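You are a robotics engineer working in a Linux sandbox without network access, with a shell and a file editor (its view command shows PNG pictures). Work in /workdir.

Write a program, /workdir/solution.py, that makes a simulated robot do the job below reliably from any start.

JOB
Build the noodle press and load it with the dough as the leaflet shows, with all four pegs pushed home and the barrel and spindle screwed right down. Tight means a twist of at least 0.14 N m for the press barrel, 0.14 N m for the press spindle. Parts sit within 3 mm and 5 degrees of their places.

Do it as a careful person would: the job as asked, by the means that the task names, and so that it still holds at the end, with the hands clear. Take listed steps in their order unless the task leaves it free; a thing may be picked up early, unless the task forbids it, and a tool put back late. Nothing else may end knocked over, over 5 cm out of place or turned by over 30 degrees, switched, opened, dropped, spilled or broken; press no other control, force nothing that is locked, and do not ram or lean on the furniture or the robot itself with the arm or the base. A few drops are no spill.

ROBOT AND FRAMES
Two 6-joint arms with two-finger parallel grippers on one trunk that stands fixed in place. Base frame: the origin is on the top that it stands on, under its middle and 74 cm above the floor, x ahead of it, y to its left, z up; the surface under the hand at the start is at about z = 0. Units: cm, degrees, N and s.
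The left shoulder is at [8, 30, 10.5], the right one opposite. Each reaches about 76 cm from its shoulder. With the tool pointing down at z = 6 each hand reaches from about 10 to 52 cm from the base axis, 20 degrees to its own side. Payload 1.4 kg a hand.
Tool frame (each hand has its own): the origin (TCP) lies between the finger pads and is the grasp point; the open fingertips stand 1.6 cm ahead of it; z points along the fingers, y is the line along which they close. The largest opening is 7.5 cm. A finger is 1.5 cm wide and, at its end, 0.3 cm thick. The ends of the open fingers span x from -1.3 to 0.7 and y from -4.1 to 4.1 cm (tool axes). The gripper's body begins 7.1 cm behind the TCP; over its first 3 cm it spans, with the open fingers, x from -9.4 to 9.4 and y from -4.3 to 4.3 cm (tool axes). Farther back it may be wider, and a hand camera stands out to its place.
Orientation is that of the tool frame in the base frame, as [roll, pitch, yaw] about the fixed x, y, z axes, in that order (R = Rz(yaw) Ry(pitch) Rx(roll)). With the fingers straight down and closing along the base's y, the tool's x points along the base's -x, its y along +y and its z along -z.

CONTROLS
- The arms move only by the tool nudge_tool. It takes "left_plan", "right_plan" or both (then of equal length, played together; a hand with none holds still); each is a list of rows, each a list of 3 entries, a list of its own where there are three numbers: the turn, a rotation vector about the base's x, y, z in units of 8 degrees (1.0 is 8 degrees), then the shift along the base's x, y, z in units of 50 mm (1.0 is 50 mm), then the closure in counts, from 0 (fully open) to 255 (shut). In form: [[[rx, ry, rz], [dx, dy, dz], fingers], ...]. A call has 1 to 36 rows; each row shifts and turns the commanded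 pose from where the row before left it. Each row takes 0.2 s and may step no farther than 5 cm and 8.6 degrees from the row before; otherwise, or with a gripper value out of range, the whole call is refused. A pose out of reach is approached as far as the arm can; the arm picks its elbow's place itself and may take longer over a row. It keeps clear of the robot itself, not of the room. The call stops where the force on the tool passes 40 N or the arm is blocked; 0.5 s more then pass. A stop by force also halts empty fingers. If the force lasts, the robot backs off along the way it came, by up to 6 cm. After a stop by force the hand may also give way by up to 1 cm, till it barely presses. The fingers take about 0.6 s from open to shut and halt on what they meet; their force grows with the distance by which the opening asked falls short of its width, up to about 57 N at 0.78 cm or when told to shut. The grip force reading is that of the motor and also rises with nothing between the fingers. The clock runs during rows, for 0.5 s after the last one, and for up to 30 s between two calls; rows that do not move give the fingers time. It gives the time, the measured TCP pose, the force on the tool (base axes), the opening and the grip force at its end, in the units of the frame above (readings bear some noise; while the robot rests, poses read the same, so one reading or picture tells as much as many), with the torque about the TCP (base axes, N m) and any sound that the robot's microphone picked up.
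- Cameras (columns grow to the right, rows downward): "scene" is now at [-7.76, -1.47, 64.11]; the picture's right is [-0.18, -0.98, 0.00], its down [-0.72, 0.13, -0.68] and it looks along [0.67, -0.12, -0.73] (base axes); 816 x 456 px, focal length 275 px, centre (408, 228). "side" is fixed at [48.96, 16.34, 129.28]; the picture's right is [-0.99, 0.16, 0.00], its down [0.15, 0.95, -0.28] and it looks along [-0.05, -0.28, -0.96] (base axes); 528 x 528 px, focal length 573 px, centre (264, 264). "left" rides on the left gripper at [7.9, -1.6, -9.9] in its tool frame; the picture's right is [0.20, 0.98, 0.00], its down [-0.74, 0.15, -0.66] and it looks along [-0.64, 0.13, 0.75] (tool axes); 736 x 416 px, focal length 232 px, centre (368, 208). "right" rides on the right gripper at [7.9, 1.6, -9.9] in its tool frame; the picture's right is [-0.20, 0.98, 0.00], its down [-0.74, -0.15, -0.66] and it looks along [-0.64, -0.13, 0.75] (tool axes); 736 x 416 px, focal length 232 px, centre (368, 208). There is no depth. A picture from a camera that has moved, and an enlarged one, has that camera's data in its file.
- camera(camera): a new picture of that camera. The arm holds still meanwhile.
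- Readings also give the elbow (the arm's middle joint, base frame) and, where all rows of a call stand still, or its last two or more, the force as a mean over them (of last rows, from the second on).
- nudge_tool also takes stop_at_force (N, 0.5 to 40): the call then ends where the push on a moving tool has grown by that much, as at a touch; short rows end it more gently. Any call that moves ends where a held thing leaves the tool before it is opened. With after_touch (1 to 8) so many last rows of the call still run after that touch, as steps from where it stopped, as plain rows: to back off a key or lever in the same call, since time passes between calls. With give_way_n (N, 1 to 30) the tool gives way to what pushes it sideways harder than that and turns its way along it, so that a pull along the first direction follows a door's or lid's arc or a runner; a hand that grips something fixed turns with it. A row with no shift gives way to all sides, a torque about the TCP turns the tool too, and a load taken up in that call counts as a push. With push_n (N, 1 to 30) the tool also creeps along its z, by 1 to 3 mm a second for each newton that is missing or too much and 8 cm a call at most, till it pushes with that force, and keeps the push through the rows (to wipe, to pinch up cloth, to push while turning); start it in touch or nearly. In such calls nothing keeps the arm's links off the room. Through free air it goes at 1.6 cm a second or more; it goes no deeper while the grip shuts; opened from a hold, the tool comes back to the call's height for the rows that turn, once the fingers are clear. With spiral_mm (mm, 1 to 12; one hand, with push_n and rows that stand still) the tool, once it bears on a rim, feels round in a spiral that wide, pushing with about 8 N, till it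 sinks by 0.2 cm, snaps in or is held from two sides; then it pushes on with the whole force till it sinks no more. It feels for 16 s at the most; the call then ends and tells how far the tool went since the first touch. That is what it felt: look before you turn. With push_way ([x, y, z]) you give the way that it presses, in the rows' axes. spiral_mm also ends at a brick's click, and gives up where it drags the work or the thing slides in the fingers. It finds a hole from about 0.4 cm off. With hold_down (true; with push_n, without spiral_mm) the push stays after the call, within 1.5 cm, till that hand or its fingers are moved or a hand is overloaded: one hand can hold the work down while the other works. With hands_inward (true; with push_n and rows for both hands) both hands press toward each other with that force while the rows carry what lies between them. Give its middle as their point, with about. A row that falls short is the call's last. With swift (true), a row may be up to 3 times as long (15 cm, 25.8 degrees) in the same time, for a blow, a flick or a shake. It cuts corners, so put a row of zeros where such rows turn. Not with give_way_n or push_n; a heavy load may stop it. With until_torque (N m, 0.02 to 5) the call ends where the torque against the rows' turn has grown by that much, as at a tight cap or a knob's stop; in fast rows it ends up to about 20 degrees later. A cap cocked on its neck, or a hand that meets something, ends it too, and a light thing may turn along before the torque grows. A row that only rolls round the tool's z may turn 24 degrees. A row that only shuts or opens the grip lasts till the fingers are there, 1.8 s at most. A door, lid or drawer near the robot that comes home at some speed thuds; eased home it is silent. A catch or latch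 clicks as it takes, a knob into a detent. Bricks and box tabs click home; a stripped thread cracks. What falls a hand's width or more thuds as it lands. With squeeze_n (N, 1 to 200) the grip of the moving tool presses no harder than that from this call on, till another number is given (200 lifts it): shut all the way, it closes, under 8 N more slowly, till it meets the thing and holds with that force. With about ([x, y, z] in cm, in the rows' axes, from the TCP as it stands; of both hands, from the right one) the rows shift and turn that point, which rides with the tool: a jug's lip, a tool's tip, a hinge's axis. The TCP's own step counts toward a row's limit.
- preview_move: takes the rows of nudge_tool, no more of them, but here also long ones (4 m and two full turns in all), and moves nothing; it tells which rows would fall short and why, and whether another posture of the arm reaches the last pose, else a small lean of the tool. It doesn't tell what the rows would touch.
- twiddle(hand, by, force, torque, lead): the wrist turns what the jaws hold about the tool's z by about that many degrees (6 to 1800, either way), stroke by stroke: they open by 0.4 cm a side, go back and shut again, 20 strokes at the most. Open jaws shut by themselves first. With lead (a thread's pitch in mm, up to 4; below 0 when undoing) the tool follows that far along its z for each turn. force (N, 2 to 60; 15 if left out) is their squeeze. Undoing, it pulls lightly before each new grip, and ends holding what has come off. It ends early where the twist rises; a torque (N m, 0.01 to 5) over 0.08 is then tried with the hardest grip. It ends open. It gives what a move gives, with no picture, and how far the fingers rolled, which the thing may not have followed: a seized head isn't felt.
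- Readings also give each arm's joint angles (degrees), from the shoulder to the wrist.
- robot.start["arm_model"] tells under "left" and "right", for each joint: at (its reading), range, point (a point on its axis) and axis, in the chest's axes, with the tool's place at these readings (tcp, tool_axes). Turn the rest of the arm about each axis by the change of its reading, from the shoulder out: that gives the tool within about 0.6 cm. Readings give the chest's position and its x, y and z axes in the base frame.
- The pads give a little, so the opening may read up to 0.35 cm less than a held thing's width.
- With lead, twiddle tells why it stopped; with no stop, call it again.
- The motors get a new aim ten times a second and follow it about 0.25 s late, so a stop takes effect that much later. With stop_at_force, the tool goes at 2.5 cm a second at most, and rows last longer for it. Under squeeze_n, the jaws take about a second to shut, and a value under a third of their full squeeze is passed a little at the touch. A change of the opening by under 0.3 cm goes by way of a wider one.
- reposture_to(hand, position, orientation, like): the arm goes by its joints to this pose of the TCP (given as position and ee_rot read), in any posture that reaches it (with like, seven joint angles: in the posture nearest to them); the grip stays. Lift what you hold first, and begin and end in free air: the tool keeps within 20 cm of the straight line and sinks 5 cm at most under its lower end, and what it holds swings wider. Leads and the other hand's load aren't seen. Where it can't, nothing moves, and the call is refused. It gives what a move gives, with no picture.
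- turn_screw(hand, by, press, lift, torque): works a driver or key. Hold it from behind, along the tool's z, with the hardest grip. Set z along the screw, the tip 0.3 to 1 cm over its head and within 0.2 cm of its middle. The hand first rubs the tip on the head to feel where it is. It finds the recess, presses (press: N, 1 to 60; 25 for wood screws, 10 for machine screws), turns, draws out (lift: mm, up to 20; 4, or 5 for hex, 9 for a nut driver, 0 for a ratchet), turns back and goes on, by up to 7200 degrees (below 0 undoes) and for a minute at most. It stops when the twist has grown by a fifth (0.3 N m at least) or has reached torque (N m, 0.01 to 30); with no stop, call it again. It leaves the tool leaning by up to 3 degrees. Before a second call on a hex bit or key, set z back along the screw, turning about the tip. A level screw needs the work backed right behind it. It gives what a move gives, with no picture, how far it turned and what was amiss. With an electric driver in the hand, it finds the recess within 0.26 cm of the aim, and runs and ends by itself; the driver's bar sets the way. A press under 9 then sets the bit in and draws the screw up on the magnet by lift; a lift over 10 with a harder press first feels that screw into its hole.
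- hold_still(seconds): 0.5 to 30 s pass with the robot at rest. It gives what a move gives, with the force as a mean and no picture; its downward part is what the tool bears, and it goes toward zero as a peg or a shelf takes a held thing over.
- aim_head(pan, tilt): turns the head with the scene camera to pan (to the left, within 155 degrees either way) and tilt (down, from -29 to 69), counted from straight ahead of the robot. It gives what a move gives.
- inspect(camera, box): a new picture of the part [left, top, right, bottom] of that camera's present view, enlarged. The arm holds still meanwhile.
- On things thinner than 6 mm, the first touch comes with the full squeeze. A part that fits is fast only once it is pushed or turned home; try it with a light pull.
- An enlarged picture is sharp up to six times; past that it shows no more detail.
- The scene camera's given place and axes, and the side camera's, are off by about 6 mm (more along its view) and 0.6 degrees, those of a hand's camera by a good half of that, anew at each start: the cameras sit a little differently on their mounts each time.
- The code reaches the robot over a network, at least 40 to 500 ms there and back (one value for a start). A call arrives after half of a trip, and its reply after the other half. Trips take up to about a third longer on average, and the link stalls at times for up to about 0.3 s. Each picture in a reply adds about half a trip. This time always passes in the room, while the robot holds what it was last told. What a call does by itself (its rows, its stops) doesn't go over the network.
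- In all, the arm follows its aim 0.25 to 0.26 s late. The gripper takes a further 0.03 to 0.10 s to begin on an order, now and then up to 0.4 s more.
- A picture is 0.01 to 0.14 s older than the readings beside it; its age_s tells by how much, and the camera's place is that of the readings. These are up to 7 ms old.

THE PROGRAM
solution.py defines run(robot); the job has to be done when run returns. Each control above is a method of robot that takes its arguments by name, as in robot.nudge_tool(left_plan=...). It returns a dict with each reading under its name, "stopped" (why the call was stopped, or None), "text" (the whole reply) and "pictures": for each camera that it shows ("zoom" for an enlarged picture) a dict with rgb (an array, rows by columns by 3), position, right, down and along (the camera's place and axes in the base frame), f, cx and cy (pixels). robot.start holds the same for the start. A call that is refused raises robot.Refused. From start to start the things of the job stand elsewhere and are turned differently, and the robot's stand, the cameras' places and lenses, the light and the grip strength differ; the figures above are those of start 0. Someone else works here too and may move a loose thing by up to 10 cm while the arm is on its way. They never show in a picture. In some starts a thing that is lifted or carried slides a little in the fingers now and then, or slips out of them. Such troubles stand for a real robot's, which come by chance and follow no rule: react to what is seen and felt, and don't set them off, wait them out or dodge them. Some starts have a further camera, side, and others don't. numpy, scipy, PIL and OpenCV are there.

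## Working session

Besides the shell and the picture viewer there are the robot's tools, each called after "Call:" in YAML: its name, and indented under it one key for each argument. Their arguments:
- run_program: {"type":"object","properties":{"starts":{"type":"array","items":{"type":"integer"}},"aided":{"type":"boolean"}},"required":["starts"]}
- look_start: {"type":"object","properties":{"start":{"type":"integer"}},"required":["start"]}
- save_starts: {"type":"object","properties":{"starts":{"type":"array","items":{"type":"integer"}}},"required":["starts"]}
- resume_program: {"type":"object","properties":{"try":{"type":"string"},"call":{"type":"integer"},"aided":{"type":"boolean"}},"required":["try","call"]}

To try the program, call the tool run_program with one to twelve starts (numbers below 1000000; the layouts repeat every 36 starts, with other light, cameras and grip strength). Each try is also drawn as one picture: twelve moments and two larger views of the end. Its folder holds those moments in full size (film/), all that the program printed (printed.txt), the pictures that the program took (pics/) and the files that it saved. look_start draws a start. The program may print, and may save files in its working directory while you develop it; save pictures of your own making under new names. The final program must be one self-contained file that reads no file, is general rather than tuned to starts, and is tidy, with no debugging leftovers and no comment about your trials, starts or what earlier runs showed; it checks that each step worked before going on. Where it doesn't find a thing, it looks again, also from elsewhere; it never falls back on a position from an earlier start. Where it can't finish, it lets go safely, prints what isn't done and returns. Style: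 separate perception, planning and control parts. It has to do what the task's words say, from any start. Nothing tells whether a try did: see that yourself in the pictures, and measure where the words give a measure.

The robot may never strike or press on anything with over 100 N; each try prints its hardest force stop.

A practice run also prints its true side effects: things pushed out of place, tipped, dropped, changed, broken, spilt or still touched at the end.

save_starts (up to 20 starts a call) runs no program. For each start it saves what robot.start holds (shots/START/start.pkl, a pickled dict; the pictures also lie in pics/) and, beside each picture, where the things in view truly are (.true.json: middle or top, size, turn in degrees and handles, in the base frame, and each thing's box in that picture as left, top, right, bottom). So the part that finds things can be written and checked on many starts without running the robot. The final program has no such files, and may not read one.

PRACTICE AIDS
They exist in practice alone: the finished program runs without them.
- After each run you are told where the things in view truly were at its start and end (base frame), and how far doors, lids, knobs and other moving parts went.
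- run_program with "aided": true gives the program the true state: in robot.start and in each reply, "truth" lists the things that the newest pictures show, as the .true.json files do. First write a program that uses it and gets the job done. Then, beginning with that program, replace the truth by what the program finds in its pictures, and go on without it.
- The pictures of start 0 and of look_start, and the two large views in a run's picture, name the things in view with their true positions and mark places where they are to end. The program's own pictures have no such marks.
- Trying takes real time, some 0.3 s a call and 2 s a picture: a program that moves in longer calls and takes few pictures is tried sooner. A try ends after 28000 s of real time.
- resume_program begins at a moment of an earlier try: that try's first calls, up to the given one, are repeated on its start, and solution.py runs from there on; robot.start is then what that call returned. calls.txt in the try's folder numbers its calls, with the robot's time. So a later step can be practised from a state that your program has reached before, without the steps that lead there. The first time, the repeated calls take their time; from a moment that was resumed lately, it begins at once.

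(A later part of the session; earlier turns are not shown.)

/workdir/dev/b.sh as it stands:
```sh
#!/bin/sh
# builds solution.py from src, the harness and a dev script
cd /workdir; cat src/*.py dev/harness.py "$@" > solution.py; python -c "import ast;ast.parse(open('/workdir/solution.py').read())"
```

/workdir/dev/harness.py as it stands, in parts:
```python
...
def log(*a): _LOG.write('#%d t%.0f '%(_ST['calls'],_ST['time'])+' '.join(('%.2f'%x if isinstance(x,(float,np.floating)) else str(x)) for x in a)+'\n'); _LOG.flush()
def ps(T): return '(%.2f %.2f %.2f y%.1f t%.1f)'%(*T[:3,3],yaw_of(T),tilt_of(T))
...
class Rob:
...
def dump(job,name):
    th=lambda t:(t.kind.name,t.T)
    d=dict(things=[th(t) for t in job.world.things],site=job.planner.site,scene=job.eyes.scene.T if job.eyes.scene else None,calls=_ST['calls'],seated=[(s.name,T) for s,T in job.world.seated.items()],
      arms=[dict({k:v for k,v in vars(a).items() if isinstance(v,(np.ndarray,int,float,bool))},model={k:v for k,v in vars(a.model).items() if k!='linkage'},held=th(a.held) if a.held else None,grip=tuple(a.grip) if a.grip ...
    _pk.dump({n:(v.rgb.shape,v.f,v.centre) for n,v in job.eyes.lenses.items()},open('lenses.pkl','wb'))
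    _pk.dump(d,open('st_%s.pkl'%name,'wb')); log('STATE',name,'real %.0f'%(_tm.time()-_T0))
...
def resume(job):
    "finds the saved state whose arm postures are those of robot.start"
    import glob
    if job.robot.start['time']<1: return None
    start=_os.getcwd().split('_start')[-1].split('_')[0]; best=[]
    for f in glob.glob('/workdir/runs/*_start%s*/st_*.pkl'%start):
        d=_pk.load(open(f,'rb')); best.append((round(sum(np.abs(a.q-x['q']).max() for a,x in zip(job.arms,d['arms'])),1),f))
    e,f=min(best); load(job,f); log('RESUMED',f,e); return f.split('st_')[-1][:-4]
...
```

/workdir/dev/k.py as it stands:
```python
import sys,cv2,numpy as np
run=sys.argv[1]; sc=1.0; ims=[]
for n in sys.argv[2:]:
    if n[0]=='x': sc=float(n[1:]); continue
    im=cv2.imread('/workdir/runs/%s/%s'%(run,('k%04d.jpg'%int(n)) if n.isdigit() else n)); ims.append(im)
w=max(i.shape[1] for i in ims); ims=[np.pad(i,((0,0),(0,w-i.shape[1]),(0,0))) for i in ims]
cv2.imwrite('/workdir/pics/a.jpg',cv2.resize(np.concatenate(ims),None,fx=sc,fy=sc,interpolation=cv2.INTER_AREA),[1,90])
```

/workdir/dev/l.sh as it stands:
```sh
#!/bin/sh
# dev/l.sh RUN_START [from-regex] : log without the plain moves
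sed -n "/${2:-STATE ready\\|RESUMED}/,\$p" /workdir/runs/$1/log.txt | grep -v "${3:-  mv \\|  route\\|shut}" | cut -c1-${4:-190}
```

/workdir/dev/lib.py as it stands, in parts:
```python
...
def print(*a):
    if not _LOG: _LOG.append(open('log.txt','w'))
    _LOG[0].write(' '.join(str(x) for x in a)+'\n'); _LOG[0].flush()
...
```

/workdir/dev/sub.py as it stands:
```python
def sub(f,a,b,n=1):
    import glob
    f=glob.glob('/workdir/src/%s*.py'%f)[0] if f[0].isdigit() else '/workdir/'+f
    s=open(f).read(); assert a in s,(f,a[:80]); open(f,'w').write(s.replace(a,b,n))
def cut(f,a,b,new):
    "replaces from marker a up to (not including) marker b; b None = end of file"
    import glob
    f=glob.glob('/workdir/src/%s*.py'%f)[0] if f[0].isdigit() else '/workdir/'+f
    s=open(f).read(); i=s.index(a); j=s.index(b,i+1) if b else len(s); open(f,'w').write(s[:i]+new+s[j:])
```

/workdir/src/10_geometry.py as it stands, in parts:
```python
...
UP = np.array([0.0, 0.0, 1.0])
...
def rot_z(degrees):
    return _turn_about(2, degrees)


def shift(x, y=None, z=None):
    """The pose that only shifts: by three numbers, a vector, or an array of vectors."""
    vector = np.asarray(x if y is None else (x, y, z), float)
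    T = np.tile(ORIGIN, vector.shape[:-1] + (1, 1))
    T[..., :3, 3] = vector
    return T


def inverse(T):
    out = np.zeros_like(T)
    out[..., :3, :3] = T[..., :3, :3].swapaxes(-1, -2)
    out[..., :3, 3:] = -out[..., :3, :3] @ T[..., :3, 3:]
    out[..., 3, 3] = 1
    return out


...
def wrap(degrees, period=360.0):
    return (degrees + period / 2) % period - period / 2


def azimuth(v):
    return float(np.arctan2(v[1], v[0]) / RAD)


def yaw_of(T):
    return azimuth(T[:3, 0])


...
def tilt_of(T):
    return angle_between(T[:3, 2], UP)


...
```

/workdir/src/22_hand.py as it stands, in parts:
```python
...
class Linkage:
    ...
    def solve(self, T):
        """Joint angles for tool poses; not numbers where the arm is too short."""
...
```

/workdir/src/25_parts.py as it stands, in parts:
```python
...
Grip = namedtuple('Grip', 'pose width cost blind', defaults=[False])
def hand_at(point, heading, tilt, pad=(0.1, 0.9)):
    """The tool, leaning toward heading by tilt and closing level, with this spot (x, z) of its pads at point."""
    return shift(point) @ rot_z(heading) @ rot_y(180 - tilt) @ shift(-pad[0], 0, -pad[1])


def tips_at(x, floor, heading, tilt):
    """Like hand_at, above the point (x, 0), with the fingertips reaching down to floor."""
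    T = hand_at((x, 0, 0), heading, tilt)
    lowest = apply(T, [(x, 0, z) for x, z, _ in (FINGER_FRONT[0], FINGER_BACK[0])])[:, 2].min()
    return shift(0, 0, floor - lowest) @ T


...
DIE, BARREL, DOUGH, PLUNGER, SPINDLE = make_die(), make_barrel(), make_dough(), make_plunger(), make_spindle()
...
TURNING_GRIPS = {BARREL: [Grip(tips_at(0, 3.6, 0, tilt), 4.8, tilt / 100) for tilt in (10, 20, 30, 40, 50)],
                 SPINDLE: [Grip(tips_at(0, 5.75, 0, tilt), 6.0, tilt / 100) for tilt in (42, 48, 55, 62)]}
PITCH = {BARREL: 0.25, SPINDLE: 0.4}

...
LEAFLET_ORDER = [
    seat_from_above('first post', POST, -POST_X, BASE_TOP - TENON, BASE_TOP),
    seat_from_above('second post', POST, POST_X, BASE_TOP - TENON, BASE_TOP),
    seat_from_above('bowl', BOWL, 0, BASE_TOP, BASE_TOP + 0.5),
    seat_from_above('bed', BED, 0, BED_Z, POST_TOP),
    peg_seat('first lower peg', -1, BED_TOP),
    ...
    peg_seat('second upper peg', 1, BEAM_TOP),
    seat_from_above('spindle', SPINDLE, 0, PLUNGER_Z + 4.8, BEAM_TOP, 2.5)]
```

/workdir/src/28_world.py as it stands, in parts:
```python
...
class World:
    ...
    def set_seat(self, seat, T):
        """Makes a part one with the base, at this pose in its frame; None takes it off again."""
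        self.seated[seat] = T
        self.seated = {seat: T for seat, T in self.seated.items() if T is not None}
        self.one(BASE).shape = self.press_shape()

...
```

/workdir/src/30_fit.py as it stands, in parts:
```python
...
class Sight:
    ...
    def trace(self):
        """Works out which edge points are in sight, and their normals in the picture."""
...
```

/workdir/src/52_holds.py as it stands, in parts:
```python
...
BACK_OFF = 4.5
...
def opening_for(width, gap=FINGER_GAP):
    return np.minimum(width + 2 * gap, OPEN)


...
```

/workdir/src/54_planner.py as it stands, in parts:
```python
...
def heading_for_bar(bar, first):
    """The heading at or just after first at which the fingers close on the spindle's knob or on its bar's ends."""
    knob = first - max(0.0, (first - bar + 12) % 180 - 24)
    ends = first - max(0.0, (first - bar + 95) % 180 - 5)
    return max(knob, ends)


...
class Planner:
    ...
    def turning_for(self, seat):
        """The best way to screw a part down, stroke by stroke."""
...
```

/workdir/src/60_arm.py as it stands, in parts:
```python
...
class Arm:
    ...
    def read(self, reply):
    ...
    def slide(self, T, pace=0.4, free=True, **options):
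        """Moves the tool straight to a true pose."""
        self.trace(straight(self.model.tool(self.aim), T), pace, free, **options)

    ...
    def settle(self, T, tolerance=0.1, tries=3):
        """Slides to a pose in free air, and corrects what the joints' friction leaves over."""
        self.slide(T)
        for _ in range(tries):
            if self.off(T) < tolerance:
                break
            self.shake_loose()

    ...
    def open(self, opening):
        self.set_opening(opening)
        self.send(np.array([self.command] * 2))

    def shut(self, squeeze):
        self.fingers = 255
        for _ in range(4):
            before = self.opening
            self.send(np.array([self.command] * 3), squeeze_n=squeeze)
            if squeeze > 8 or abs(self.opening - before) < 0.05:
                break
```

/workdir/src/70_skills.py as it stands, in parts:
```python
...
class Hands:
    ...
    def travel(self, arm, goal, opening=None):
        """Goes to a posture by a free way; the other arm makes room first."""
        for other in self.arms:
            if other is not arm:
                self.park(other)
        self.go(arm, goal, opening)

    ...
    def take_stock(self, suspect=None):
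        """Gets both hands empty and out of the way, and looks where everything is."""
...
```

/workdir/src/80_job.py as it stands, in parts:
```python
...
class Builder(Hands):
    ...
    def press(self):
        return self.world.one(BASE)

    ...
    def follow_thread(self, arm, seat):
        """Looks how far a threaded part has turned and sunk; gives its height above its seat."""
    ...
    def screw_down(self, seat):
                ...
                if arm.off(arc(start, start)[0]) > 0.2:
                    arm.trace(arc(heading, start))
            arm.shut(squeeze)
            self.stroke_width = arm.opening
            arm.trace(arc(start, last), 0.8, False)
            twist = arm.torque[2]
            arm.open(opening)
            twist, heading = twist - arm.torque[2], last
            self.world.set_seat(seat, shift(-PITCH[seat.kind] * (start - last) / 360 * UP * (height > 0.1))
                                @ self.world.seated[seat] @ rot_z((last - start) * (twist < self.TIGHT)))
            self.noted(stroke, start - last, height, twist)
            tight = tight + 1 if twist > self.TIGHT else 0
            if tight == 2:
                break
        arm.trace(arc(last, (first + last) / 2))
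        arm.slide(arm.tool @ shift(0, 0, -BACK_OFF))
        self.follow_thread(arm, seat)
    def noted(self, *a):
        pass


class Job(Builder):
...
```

```bash
cd /workdir; dev/l.sh 034_start4 "hold " "route\|mv . free\|mv shake" 200 | head -100
```

```text
#936 t1924 hold 0.05
#939 t1930   LOOK k0939 right True q held=0.66 mera=0.79 sure=0.84 tool [0.02 0.03 0.08 | 0.1 -0.1 -0.0] base[-0.04 -0.09 -0.01 | -0.1 0.1 0.3] held [-0.06 0.11 -0.16 | -0.7 -1.9 0.5] cpu 0.1
#944 t1943 STATE u0 real 48
#945 t1945    mv r CONT (38.19 4.53 30.57 y-110.6 t127.8) miss [0.05 0.04 -0.01 | 0.0 0.1 0.0] F [1.8, 1.1, 0.1] M [-0.02, 0.04, 0.0] op 2.92 
#945 t1945 DOWN 3.47 3.46
#946 t1947    mv r CONT (38.25 4.60 30.35 y-110.4 t127.5) miss [0.12 0.11 0.12 | 0.2 -0.1 0.0] F [1.3, 0.4, -0.6] M [-0.01, -0.03, -0.04] op 2.92 
#946 t1947 DOWN 3.12 3.24
#947 t1949    mv r CONT (38.38 4.63 29.95 y-110.4 t127.5) miss [0.24 0.14 0.06 | 0.2 -0.1 0.0] F [1.2, 1.0, -1.1] M [0.02, 0.01, -0.01] op 2.92 
#947 t1949 DOWN 2.77 2.83
#948 t1950    mv r CONT (38.25 4.68 29.54 y-110.3 t127.4) miss [0.11 0.19 0.00 | 0.3 -0.2 0.0] F [1.2, 0.8, -0.8] M [0.0, -0.02, 0.0] op 2.92 
#948 t1950 DOWN 2.42 2.42
#949 t1952    mv r CONT (38.27 4.65 29.20 y-110.2 t127.4) miss [0.13 0.16 0.01 | 0.4 -0.3 0.1] F [-0.4, 0.5, 0.0] M [0.02, 0.03, 0.01] op 2.92 
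#949 t1952 DOWN 2.07 2.08
#950 t1954    mv r CONT (38.31 4.64 28.68 y-110.4 t127.7) miss [0.17 0.15 -0.16 | 0.1 -0.1 0.0] F [2.2, 1.4, -1.6] M [0.03, -0.01, -0.01] op 2.92 
#950 t1954 DOWN 1.72 1.56
#951 t1956    mv r CONT (38.27 4.59 28.51 y-110.3 t127.4) miss [0.13 0.10 0.03 | 0.3 -0.3 -0.0] F [1.0, 0.2, -1.0] M [0.12, 0.0, -0.01] op 2.92 
#951 t1956 DOWN 1.37 1.40
#952 t1957    mv r CONT (38.19 4.61 28.43 y-110.0 t127.1) miss [0.05 0.13 0.30 | 0.6 -0.6 0.0] F [0.4, 0.8, 1.1] M [-0.05, 0.04, -0.04] op 2.92 
#952 t1957 DOWN 1.02 1.32
#953 t1959    mv r CONT (38.20 4.56 28.42 y-109.7 t126.5) miss [0.06 0.08 0.63 | 1.0 -1.0 0.0] F [0.4, 0.2, 1.0] M [-0.09, 0.07, 0.02] op 2.92 
#953 t1959 DOWN 0.67 1.31
#955 t1959   LOOK k0955 right True q held=0.70 mera=0.78 sure=0.83 tool [-0.02 0.02 -0.01 | 0.1 0.0 0.1] base[-0.00 -0.13 0.00 | 0.0 -0.1 -0.2] held [0.04 -0.02 0.01 | 0.3 0.1 0.2] cpu 0.2
#955 t1959 DIST 1.27
#956 t1965    mv r CONT (38.08 4.64 28.42 y-160.0 t127.1) miss [0.17 0.11 0.22 | 0.3 -0.5 0.3] F [2.3, 1.3, -1.0] M [-0.04, -0.06, 0.06] op 2.92 
#956 t1965 DIST 1.26
#958 t1965   LOOK k0958 right True q held=0.73 mera=0.77 sure=0.84 tool [0.01 -0.03 -0.01 | 0.0 -0.1 0.0] base[-0.03 0.06 0.00 | 0.0 0.0 -0.1] held [-0.03 -0.01 0.06 | -0.0 0.3 -0.1] cpu 0.1
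#958 t1965 DIST 1.24
#959 t1968    mv r CONT (38.12 4.62 28.41 y-160.6 t127.0) miss [0.34 0.03 -0.02 | 0.1 -0.2 -0.1] F [0.2, -0.4, -3.4] M [0.01, -0.09, 0.04] op 2.92 
#960 t1969    mv r CONT (38.07 4.65 28.42 y-160.5 t127.0) miss [0.28 0.05 -0.08 | -0.1 -0.2 -0.1] F [-0.4, 0.3, -1.3] M [0.05, -0.1, 0.04] op 2.92 
#964 t1972   CHECK k0964 spindle q mera=0.76 sure=0.76 sure=0.77 [0.03 -0.24 -0.06 | -0.1 0.1 -0.9] (0.03 -0.24 21.14 y-50.9 t0.1)
#964 t1972 STATE s13 real 90
#968 t1982   CHECK k0968 spindle q mera=0.75 sure=0.74 sure=0.79 [-0.10 -0.13 -0.02 | 0.2 -0.1 -1.2] (-0.10 -0.13 21.18 y-51.2 t0.2)
#972 t1988   CHECK k0972 spindle q mera=0.77 sure=0.79 sure=0.79 [-0.14 -0.06 0.00 | -0.6 0.9 -1.6] (-0.24 -0.19 21.18 y-52.8 t1.1)
#974 t1993    shut left (14.0,) 5.98 12.80
#975 t1996    mv l CONT (38.31 5.24 28.24 y105.3 t118.3) miss [0.05 -0.20 0.00 | 0.3 0.7 0.7] F [-1.6, -0.4, -0.3] M [-0.03, -0.05, 0.02] op 5.98 
#976 t1997 STROKE 0 22.22 1.25 0.01 w 5.98
#979 t2002   CHECK k0979 spindle q mera=0.63 sure=0.62 sure=0.75 [0.28 -0.13 0.04 | 0.1 0.1 3.7] (0.04 -0.32 21.20 y-71.3 t0.1)
#981 t2009    shut left (14.0,) 2.95 13.20
#982 t2014    mv l CONT (38.40 5.37 28.09 y105.2 t118.8) miss [0.12 -0.24 -0.16 | 0.7 1.2 0.7] F [-0.9, 0.5, -0.2] M [-0.07, -0.04, 0.06] op 2.95 
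#983 t2015 STROKE 1 90.00 1.27 0.03 w 2.95
#986 t2020   CHECK k0986 spindle q mera=0.76 sure=0.78 sure=0.78 [0.02 -0.04 -0.02 | -1.4 -0.6 -0.3] (0.06 -0.36 21.08 y-161.6 t1.5)
#988 t2025    shut left (14.0,) 6.01 9.50
#989 t2030    mv l CONT (38.46 5.31 27.81 y105.7 t119.0) miss [0.07 -0.30 -0.32 | 0.9 1.1 1.0] F [-1.0, 0.8, -0.1] M [0.01, -0.04, 0.07] op 6.01 
#990 t2032 STROKE 2 90.00 1.15 0.04 w 6.01
#993 t2036   CHECK k0993 spindle q mera=0.73 sure=0.73 sure=0.74 [0.02 0.00 0.07 | -0.2 0.0 1.4] (0.08 -0.36 21.05 y109.8 t0.2)
#995 t2043    shut left (14.0,) 2.95 11.90
#996 t2048    mv l CONT (38.39 5.36 28.09 y105.1 t118.5) miss [0.01 -0.27 -0.02 | 0.5 0.6 0.8] F [-2.4, 0.9, 0.0] M [0.03, -0.05, 0.04] op 2.95 
#997 t2050 STROKE 3 90.00 1.12 0.03 w 2.95
#1000 t2055   CHECK k1000 spindle q mera=0.77 sure=0.79 sure=0.80 [-0.01 0.01 -0.02 | -1.6 -0.6 -0.8] (0.07 -0.35 20.93 y19.0 t1.7)
#1002 t2060    shut left (14.0,) 5.98 13.40
#1003 t2065    mv l CONT (38.46 5.23 27.87 y105.5 t118.6) miss [0.05 -0.36 -0.11 | 0.5 1.0 0.7] F [-0.7, -0.1, 0.4] M [0.0, -0.04, 0.03] op 5.98 
#1004 t2066 STROKE 4 90.00 1.00 0.02 w 5.98
#1007 t2071   CHECK k1007 spindle q mera=0.74 sure=0.75 sure=0.75 [0.01 0.00 0.07 | -0.2 -0.0 0.6] (0.08 -0.34 20.90 y-70.4 t0.2)
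#1009 t2078    shut left (14.0,) 2.95 13.40
#1010 t2084    mv l CONT (38.40 5.37 27.58 y106.3 t119.1) miss [0.02 -0.23 -0.38 | 0.9 1.2 1.0] F [-0.6, -0.6, -1.0] M [0.0, -0.03, 0.01] op 2.95 
#1011 t2085 STROKE 5 90.00 0.97 -0.02 w 2.95
#1014 t2090   CHECK k1014 spindle q mera=0.76 sure=0.77 sure=0.78 [-0.02 0.02 -0.02 | -1.4 -0.4 1.7] (0.06 -0.32 20.78 y-158.7 t1.4)
#1016 t2103    shut left (14.0,) 2.95 9.60
#1017 t2105    mv l CONT (38.39 5.11 28.03 y103.8 t117.8) miss [0.05 -0.41 0.20 | -0.3 0.3 -0.1] F [-0.8, -0.5, 0.1] M [0.05, -0.08, 0.02] op 2.95 
#1018 t2107 STROKE 6 18.31 0.85 0.01 w 2.95
#1021 t2111   CHECK k1021 spindle q mera=0.75 sure=0.76 sure=0.77 [-0.04 0.04 -0.00 | -1.6 -0.3 -2.4] (0.02 -0.29 20.75 y-179.4 t1.7)
#1023 t2116    shut left (14.0,) 5.98 13.50
#1024 t2121    mv l CONT (38.37 5.38 27.63 y106.2 t119.1) miss [0.04 -0.12 -0.19 | 0.9 1.2 0.9] F [-0.4, 1.5, -0.3] M [-0.02, -0.05, 0.06] op 5.98 
#1025 t2122 STROKE 7 75.57 0.82 0.05 w 5.98
#1028 t2127   CHECK k1028 spindle q mera=0.71 sure=0.72 sure=0.74 [0.04 -0.03 0.06 | -0.1 0.0 2.9] (0.06 -0.32 20.73 y107.9 t0.1)
#1030 t2134    shut left (14.0,) 2.99 13.10
#1031 t2139    mv l CONT (38.38 5.35 27.50 y105.4 t119.1) miss [0.04 -0.21 -0.30 | 1.0 1.1 0.7] F [-1.2, 0.1, -0.2] M [0.03, -0.06, 0.02] op 2.95 
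#1032 t2140 STROKE 8 90.00 0.80 0.00 w 2.99
#1035 t2145   CHECK k1035 spindle q mera=0.76 sure=0.78 sure=0.78 [-0.01 -0.00 -0.01 | -1.3 -0.4 0.2] (0.05 -0.32 20.62 y18.1 t1.3)
#1037 t2150    shut left (14.0,) 5.98 12.40
#1038 t2155    mv l CONT (38.36 5.40 27.47 y105.4 t118.9) miss [0.03 -0.14 -0.21 | 0.8 1.1 0.9] F [-1.2, -0.9, 0.1] M [0.01, -0.07, 0.03] op 5.98 
#1039 t2157 STROKE 9 90.00 0.69 0.01 w 5.98
#1042 t2161   CHECK k1042 spindle q mera=0.73 sure=0.74 sure=0.72 [-0.02 0.07 0.04 | -0.0 0.1 0.6] (0.02 -0.25 20.57 y-71.3 t0.1)
#1044 t2168    shut left (14.0,) 2.95 14.50
#1045 t2173    mv l CONT (38.30 5.38 27.53 y106.3 t118.9) miss [-0.01 -0.16 -0.11 | 0.7 1.2 1.0] F [0.0, 0.8, 1.0] M [0.06, -0.04, 0.02] op 2.95 
#1046 t2175 STROKE 10 90.00 0.64 0.02 w 2.95
#1049 t2180   CHECK k1049 spindle q mera=0.75 sure=0.77 sure=0.77 [0.03 -0.08 0.00 | -1.3 -0.4 0.8] (0.05 -0.33 20.47 y-160.5 t1.4)
#1051 t2185    shut left (14.0,) 5.98 13.20
#1052 t2190    mv l CONT (38.38 5.33 27.39 y105.5 t118.9) miss [0.01 -0.23 -0.17 | 0.7 0.9 1.1] F [-0.3, 0.7, -0.9] M [0.02, -0.01, 0.03] op 5.98 
#1053 t2191 STROKE 11 90.00 0.54 0.01 w 5.98
#1056 t2196   CHECK k1056 spindle q mera=0.72 sure=0.74 sure=0.72 [-0.01 0.03 0.06 | -0.0 0.2 0.6] (0.04 -0.30 20.43 y110.1 t0.2)
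#1058 t2203    shut left (14.0,) 2.95 13.10
#1059 t2208    mv l CONT (38.34 5.42 27.30 y106.3 t119.3) miss [0.01 -0.10 -0.20 | 1.1 1.4 1.1] F [-1.3, 0.8, 0.1] M [-0.01, -0.04, 0.1] op 2.95 
#1060 t2210 STROKE 12 90.00 0.50 0.06 w 2.95
#1063 t2212   CHECK k1063 spindle q mera=0.57 sure=0.62 sure=0.74 [-0.25 -0.04 0.04 | 1.0 -0.1 -1.0] (-0.21 -0.35 20.37 y19.1 t1.0)
#1065 t2223    shut left (14.0,) 5.98 10.10
#1066 t2226 STOPPED stopped in row 12 (left hand): the held thing left the tool; the commanded pose is now the measured one
#1066 t2226 TEXT ['stopped in row 12 (left hand): the held thing left the tool; the commanded pose is now the measured one']
#1066 t2226 Traceback (most recent call last):
  File "solution.py", line 2940, in run
    job.screw_down(seat); dump(job,'t13')
    ~~~~~~~~~~~~~~^^^^^^
  File "solution.py", line 2768, in screw_down
    arm.trace(arc(start, last), 0.8, False)
    ~~~~~~~~~^^^^^^^^^^^^^^^^^^^^^^^^^^^^^^
  File "solution.py", line 2346, in trace
    self.follow(postures, pace, free, **options)
    ~~~~~~~~~~~^^^^^^^^^^^^^^^^^^^^^^^^^^^^^^^^^
  File "solution.py", line 2851, in g
    t=_tm.process_time(); r=f(self,*a,**k)
```

```bash
cd /workdir; export OMP_NUM_THREADS=1; python dev/k.py 034_start4 1049 1056 1063; dev/l.sh 034_start4 "STROKE 11" "route" 200 | head -24; ls runs/034_start4 runs/034_start4/film
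```

```text
#1053 t2191 STROKE 11 90.00 0.54 0.01 w 5.98
#1054 t2196    mv l free (37.92 4.31 27.80 y-166.0 t117.9) miss [0.10 -0.31 0.38 | -0.4 -0.1 0.0] F [0.5, -0.3, -0.1] M [-0.01, 0.02, 0.0] op 7.20 
#1056 t2196   CHECK k1056 spindle q mera=0.72 sure=0.74 sure=0.72 [-0.01 0.03 0.06 | -0.0 0.2 0.6] (0.04 -0.30 20.43 y110.1 t0.2)
#1057 t2199    mv l free (37.84 4.31 27.46 y-166.4 t118.2) miss [0.07 -0.28 -0.03 | -0.1 0.2 0.3] F [-0.2, 0.2, 0.2] M [0.04, 0.01, 0.0] op 7.20 
#1058 t2203    shut left (14.0,) 2.95 13.10
#1059 t2208    mv l CONT (38.34 5.42 27.30 y106.3 t119.3) miss [0.01 -0.10 -0.20 | 1.1 1.4 1.1] F [-1.3, 0.8, 0.1] M [-0.01, -0.04, 0.1] op 2.95 
#1060 t2210 STROKE 12 90.00 0.50 0.06 w 2.95
#1061 t2212    mv l free (38.40 5.09 27.59 y121.7 t118.5) miss [0.28 -0.31 0.21 | 0.2 0.7 0.4] F [1.1, 0.7, 0.7] M [0.02, 0.02, -0.02] op 7.27 
#1063 t2212   CHECK k1063 spindle q mera=0.57 sure=0.62 sure=0.74 [-0.25 -0.04 0.04 | 1.0 -0.1 -1.0] (-0.21 -0.35 20.37 y19.1 t1.0)
#1064 t2221    mv l free (37.69 4.03 27.85 y-163.3 t117.5) miss [0.14 -0.39 0.43 | -0.2 0.1 0.3] F [0.7, 1.4, -1.0] M [-0.01, -0.02, -0.01] op 7.27 
#1065 t2223    shut left (14.0,) 5.98 10.10
#1066 t2226 STOPPED stopped in row 12 (left hand): the held thing left the tool; the commanded pose is now the measured one
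#1066 t2226 TEXT ['stopped in row 12 (left hand): the held thing left the tool; the commanded pose is now the measured one']
#1066 t2226 Traceback (most recent call last):
  File "solution.py", line 2940, in run
    job.screw_down(seat); dump(job,'t13')
    ~~~~~~~~~~~~~~^^^^^^
  File "solution.py", line 2768, in screw_down
    arm.trace(arc(start, last), 0.8, False)
    ~~~~~~~~~^^^^^^^^^^^^^^^^^^^^^^^^^^^^^^
  File "solution.py", line 2346, in trace
    self.follow(postures, pace, free, **options)
    ~~~~~~~~~~~^^^^^^^^^^^^^^^^^^^^^^^^^^^^^^^^^
  File "solution.py", line 2851, in g
runs/034_start4:
calls.txt
film
film.png
k0918.jpg
k0930.jpg
k0939.jpg
k0955.jpg
k0958.jpg
k0964.jpg
k0968.jpg
k0972.jpg
k0979.jpg
k0986.jpg
k0993.jpg
k1000.jpg
k1007.jpg
k1014.jpg
k1021.jpg
k1028.jpg
k1035.jpg
k1042.jpg
k1049.jpg
k1056.jpg
k1063.jpg
lenses.pkl
log.txt
pics
printed.txt
solution.py
st_s13.pkl
st_u0.pkl
v0927.jpg

runs/034_start4/film:
00_1889s.png
01_1889s.png
02_1903s.png
03_1903s.png
04_2005s.png
05_2005s.png
06_2111s.png
07_2111s.png
08_2223s.png
09_2223s.png
10_2227s.png
11_2227s.png
```

View /workdir/pics/a.jpg

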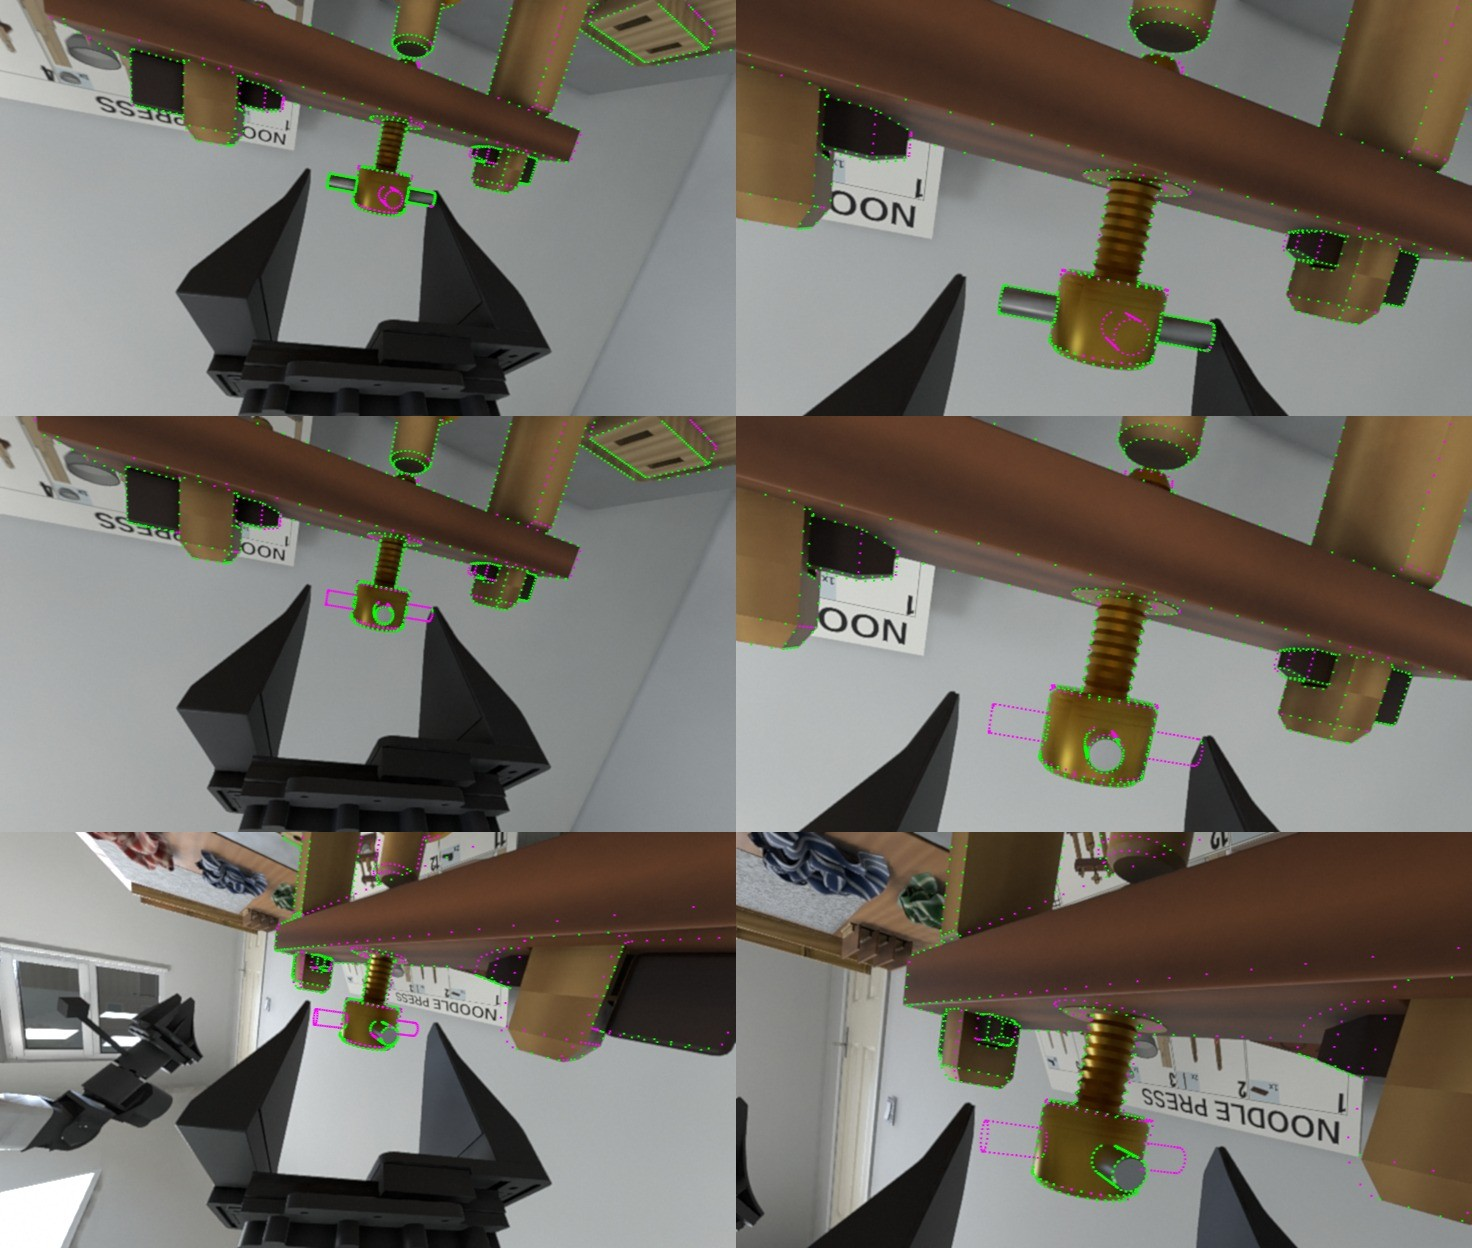

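View /workdir/runs/034_start4/film.png

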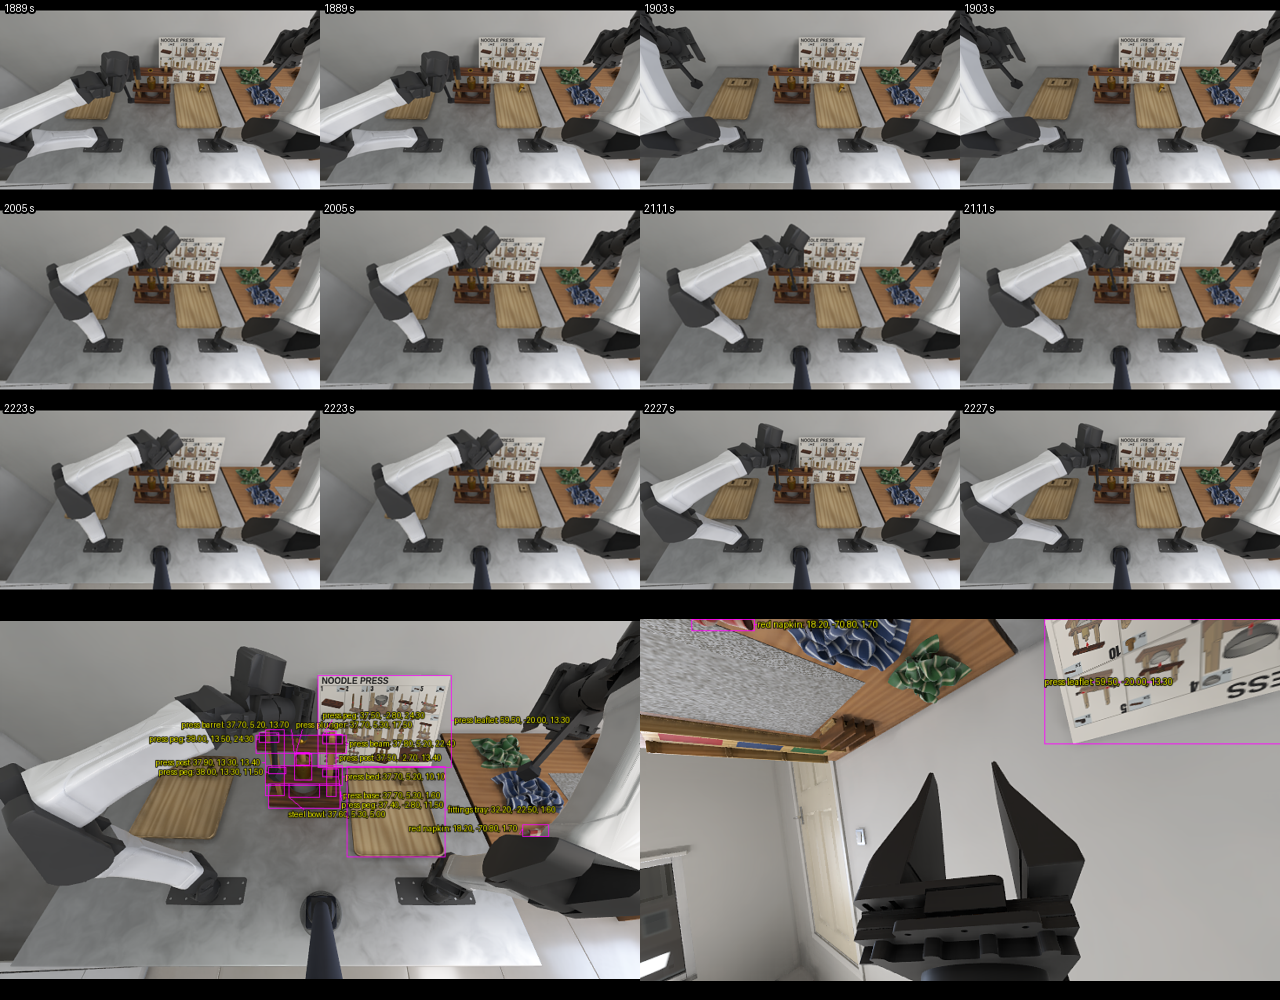

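```bash
cd /workdir; export OMP_NUM_THREADS=1; cat > /tmp/e.py <<'EOF'
exec(open('/workdir/dev/sub.py').read())
sub('25',"SPINDLE: [Grip(tips_at(0, 5.75, 0, tilt), 6.0, tilt / 100) for tilt in (42, 48, 55, 62)]}","""SPINDLE: [Grip(hand_at((0, 0, 6.6), 0, tilt, (-0.35, 0.25)), 6.0, tilt / 100)
                           for tilt in (42, 48, 55, 62)]}""")
sub('25',"PITCH = {BARREL: 0.25, SPINDLE: 0.4}","PITCH = 0.25")
sub('25',"BEAM_TOP, 2.5)]","BEAM_TOP, 1.3)]")
sub('80',"PITCH[seat.kind]","PITCH")
EOF
python /tmp/e.py; cat > dev/r5.py <<'EOF'
def screw(self,seat):
        turning = self.planner.turning_for(seat)
        arm, has_bar = turning.arm, seat.kind is SPINDLE
        first, last = turning.heading, turning.heading - turning.span
        opening = opening_for(turning.grip.width, 0.6)
        log('TURNING',arm.side,first,last,turning.cost,180-tilt_of(turning.grip.pose))
        def arc(start, end):
            axis = self.press.T @ shift(self.world.seated[seat][:3, 3])
            return axis @ rot_z(np.linspace(start, end, 12)) @ turning.grip.pose
        def now(): return last+wrap(azimuth((inverse(self.press.T)@arm.tool)[:3,2])-last)
        heading = (first + last) / 2
        before = arc(heading, heading)[0] @ shift(0, 0, -BACK_OFF)
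        self.travel(arm, arm.model.solve(before), opening)
        height = self.follow_thread(arm, seat)
        arm.slide(arc(heading, heading)[0])
        stops=0
        for stroke in range(40):
            start = heading_for_bar(yaw_of(self.world.seated[seat]), first)
            arm.trace(arc(now(), start), 0.9)
            height = self.follow_thread(arm, seat)
            heading, start = start, heading_for_bar(yaw_of(self.world.seated[seat]), first)
            if abs(start-heading)>3: arm.trace(arc(heading, start))
            arm.settle(arc(start,start)[0],0.25,2)
            ends=abs(wrap(start-yaw_of(self.world.seated[seat]),180))>45
            arm.shut(11 if ends else 22)
            self.stroke_width = arm.opening
            try:
                if stops>=2: arm.trace(arc(start, start-8), 0.2, False)
                else: arm.trace(arc(start, last), 0.8 if height>0.5 else 0.5, False, until_torque=0.18)
            except Mishap as e: stops+=1; log('STOP',e)
            twist = arm.torque[2]; end=now()
            arm.open(opening)
            self.world.set_seat(seat, shift(-PITCH * (start - end) / 360 * UP) @ self.world.seated[seat] @ rot_z(end - start))
            self.noted(stroke, start - end, height, twist,twist - arm.torque[2],ps(self.press.T))
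            if stops>=2:
                if twist - arm.torque[2]<0.08: stops=0
                else: stops+=1
            if stops==6: break
        arm.trace(arc(now(), (first + last) / 2))
        arm.slide(arm.tool @ shift(0, 0, -BACK_OFF))
        self.follow_thread(arm, seat)
def run(robot):
    job=Job(Rob(robot))
    try:
        at=resume(job); job.planner.reserved=job.planner.site[None]
        seat=LEAFLET_ORDER[-1]
        screw(job,seat); dump(job,'t13')
        job.take_stock()
    except Exception: log(_tb.format_exc()); print(_tb.format_exc()[-200:])
EOF
dev/b.sh dev/r5.py
```

```text
(no output)
```

Call:
resume_program:
  try: "034_start4"
  call: 964

```text
start 4: the program ran to its end; ended at 2448 s after 254 calls; force stops 0; side effects: none; picture: runs/035_start4/film.png
truly, at the start (base frame, cm): press base middle [53.3, 17.3, 1.6], turned -162.0 degrees; press post middle [48.8, 48.6, 13.3], turned -92.0 degrees; press post middle [48.6, 39.6, 13.3], turned -92.0 degrees; steel bowl middle [24.0, 1.1, 2.2], turned -81.0 degrees; press bed middle [26.7, 20.9, 1.3], turned 180.0 degrees; noodle die middle [8.6, -7.6, 0.8], turned 124.0 degrees; rice dough middle [29.4, -43.2, 1.4], turned -40.0 degrees; press plunger middle [41.4, -40.4, 2.4], turned -23.0 degrees; press beam middle [25.3, 45.3, 1.5], turned 81.0 degrees; press peg middle [25.6, -22.6, 1.4], turned 88.0 degrees; press peg middle [25.1, -29.7, 1.4], turned -65.0 degrees; press peg middle [23.7, -16.9, 1.4], turned 31.0 degrees; press peg middle [5.2, -16.1, 0.9], turned -92.0 degrees; press barrel middle [30.7, -22.5, 3.6], turned -90.0 degrees; press spindle middle [41.7, -27.1, 4.4], turned -136.0 degrees; fittings tray middle [32.2, -22.5, 1.6],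 turned -90.0 degrees
truly, at the end (base frame, cm): press base middle [37.7, 5.3, 1.6], turned -91.0 degrees; press post middle [37.5, -2.7, 13.4], turned -91.0 degrees; press post middle [37.9, 13.3, 13.4], turned 87.0 degrees; steel bowl middle [37.7, 5.3, 5.0], turned -56.0 degrees; press bed middle [37.7, 5.3, 10.1], turned -92.0 degrees; press plunger middle [37.7, 5.4, 17.5], turned -46.0 degrees; press beam middle [37.7, 5.3, 22.4], turned -91.0 degrees; press peg middle [37.5, -2.8, 24.3], turned 89.0 degrees; press peg middle [37.4, -2.7, 11.5], turned 88.0 degrees; press peg middle [37.9, 13.4, 11.5], turned -91.0 degrees; press peg middle [37.9, 13.5, 24.3], turned -92.0 degrees; press barrel middle [37.7, 5.3, 13.7], turned -17.0 degrees; press spindle middle [37.7, 5.3, 24.2], turned -92.0 degrees; frame tray middle [37.7, 44.4, 1.4], turned -92.0 degrees; fittings tray middle [32.2, -22.5, 1.6], turned -90.0 degrees; red napkin middle [18.2, -70.8, 1.7], its own corners [[11.4, -62.9, 0.1], [11.1, -78.2, 0.1], [24.9, -75.7, 0.1], [23.1, -61.9, 0.3]], 28% lying open
```

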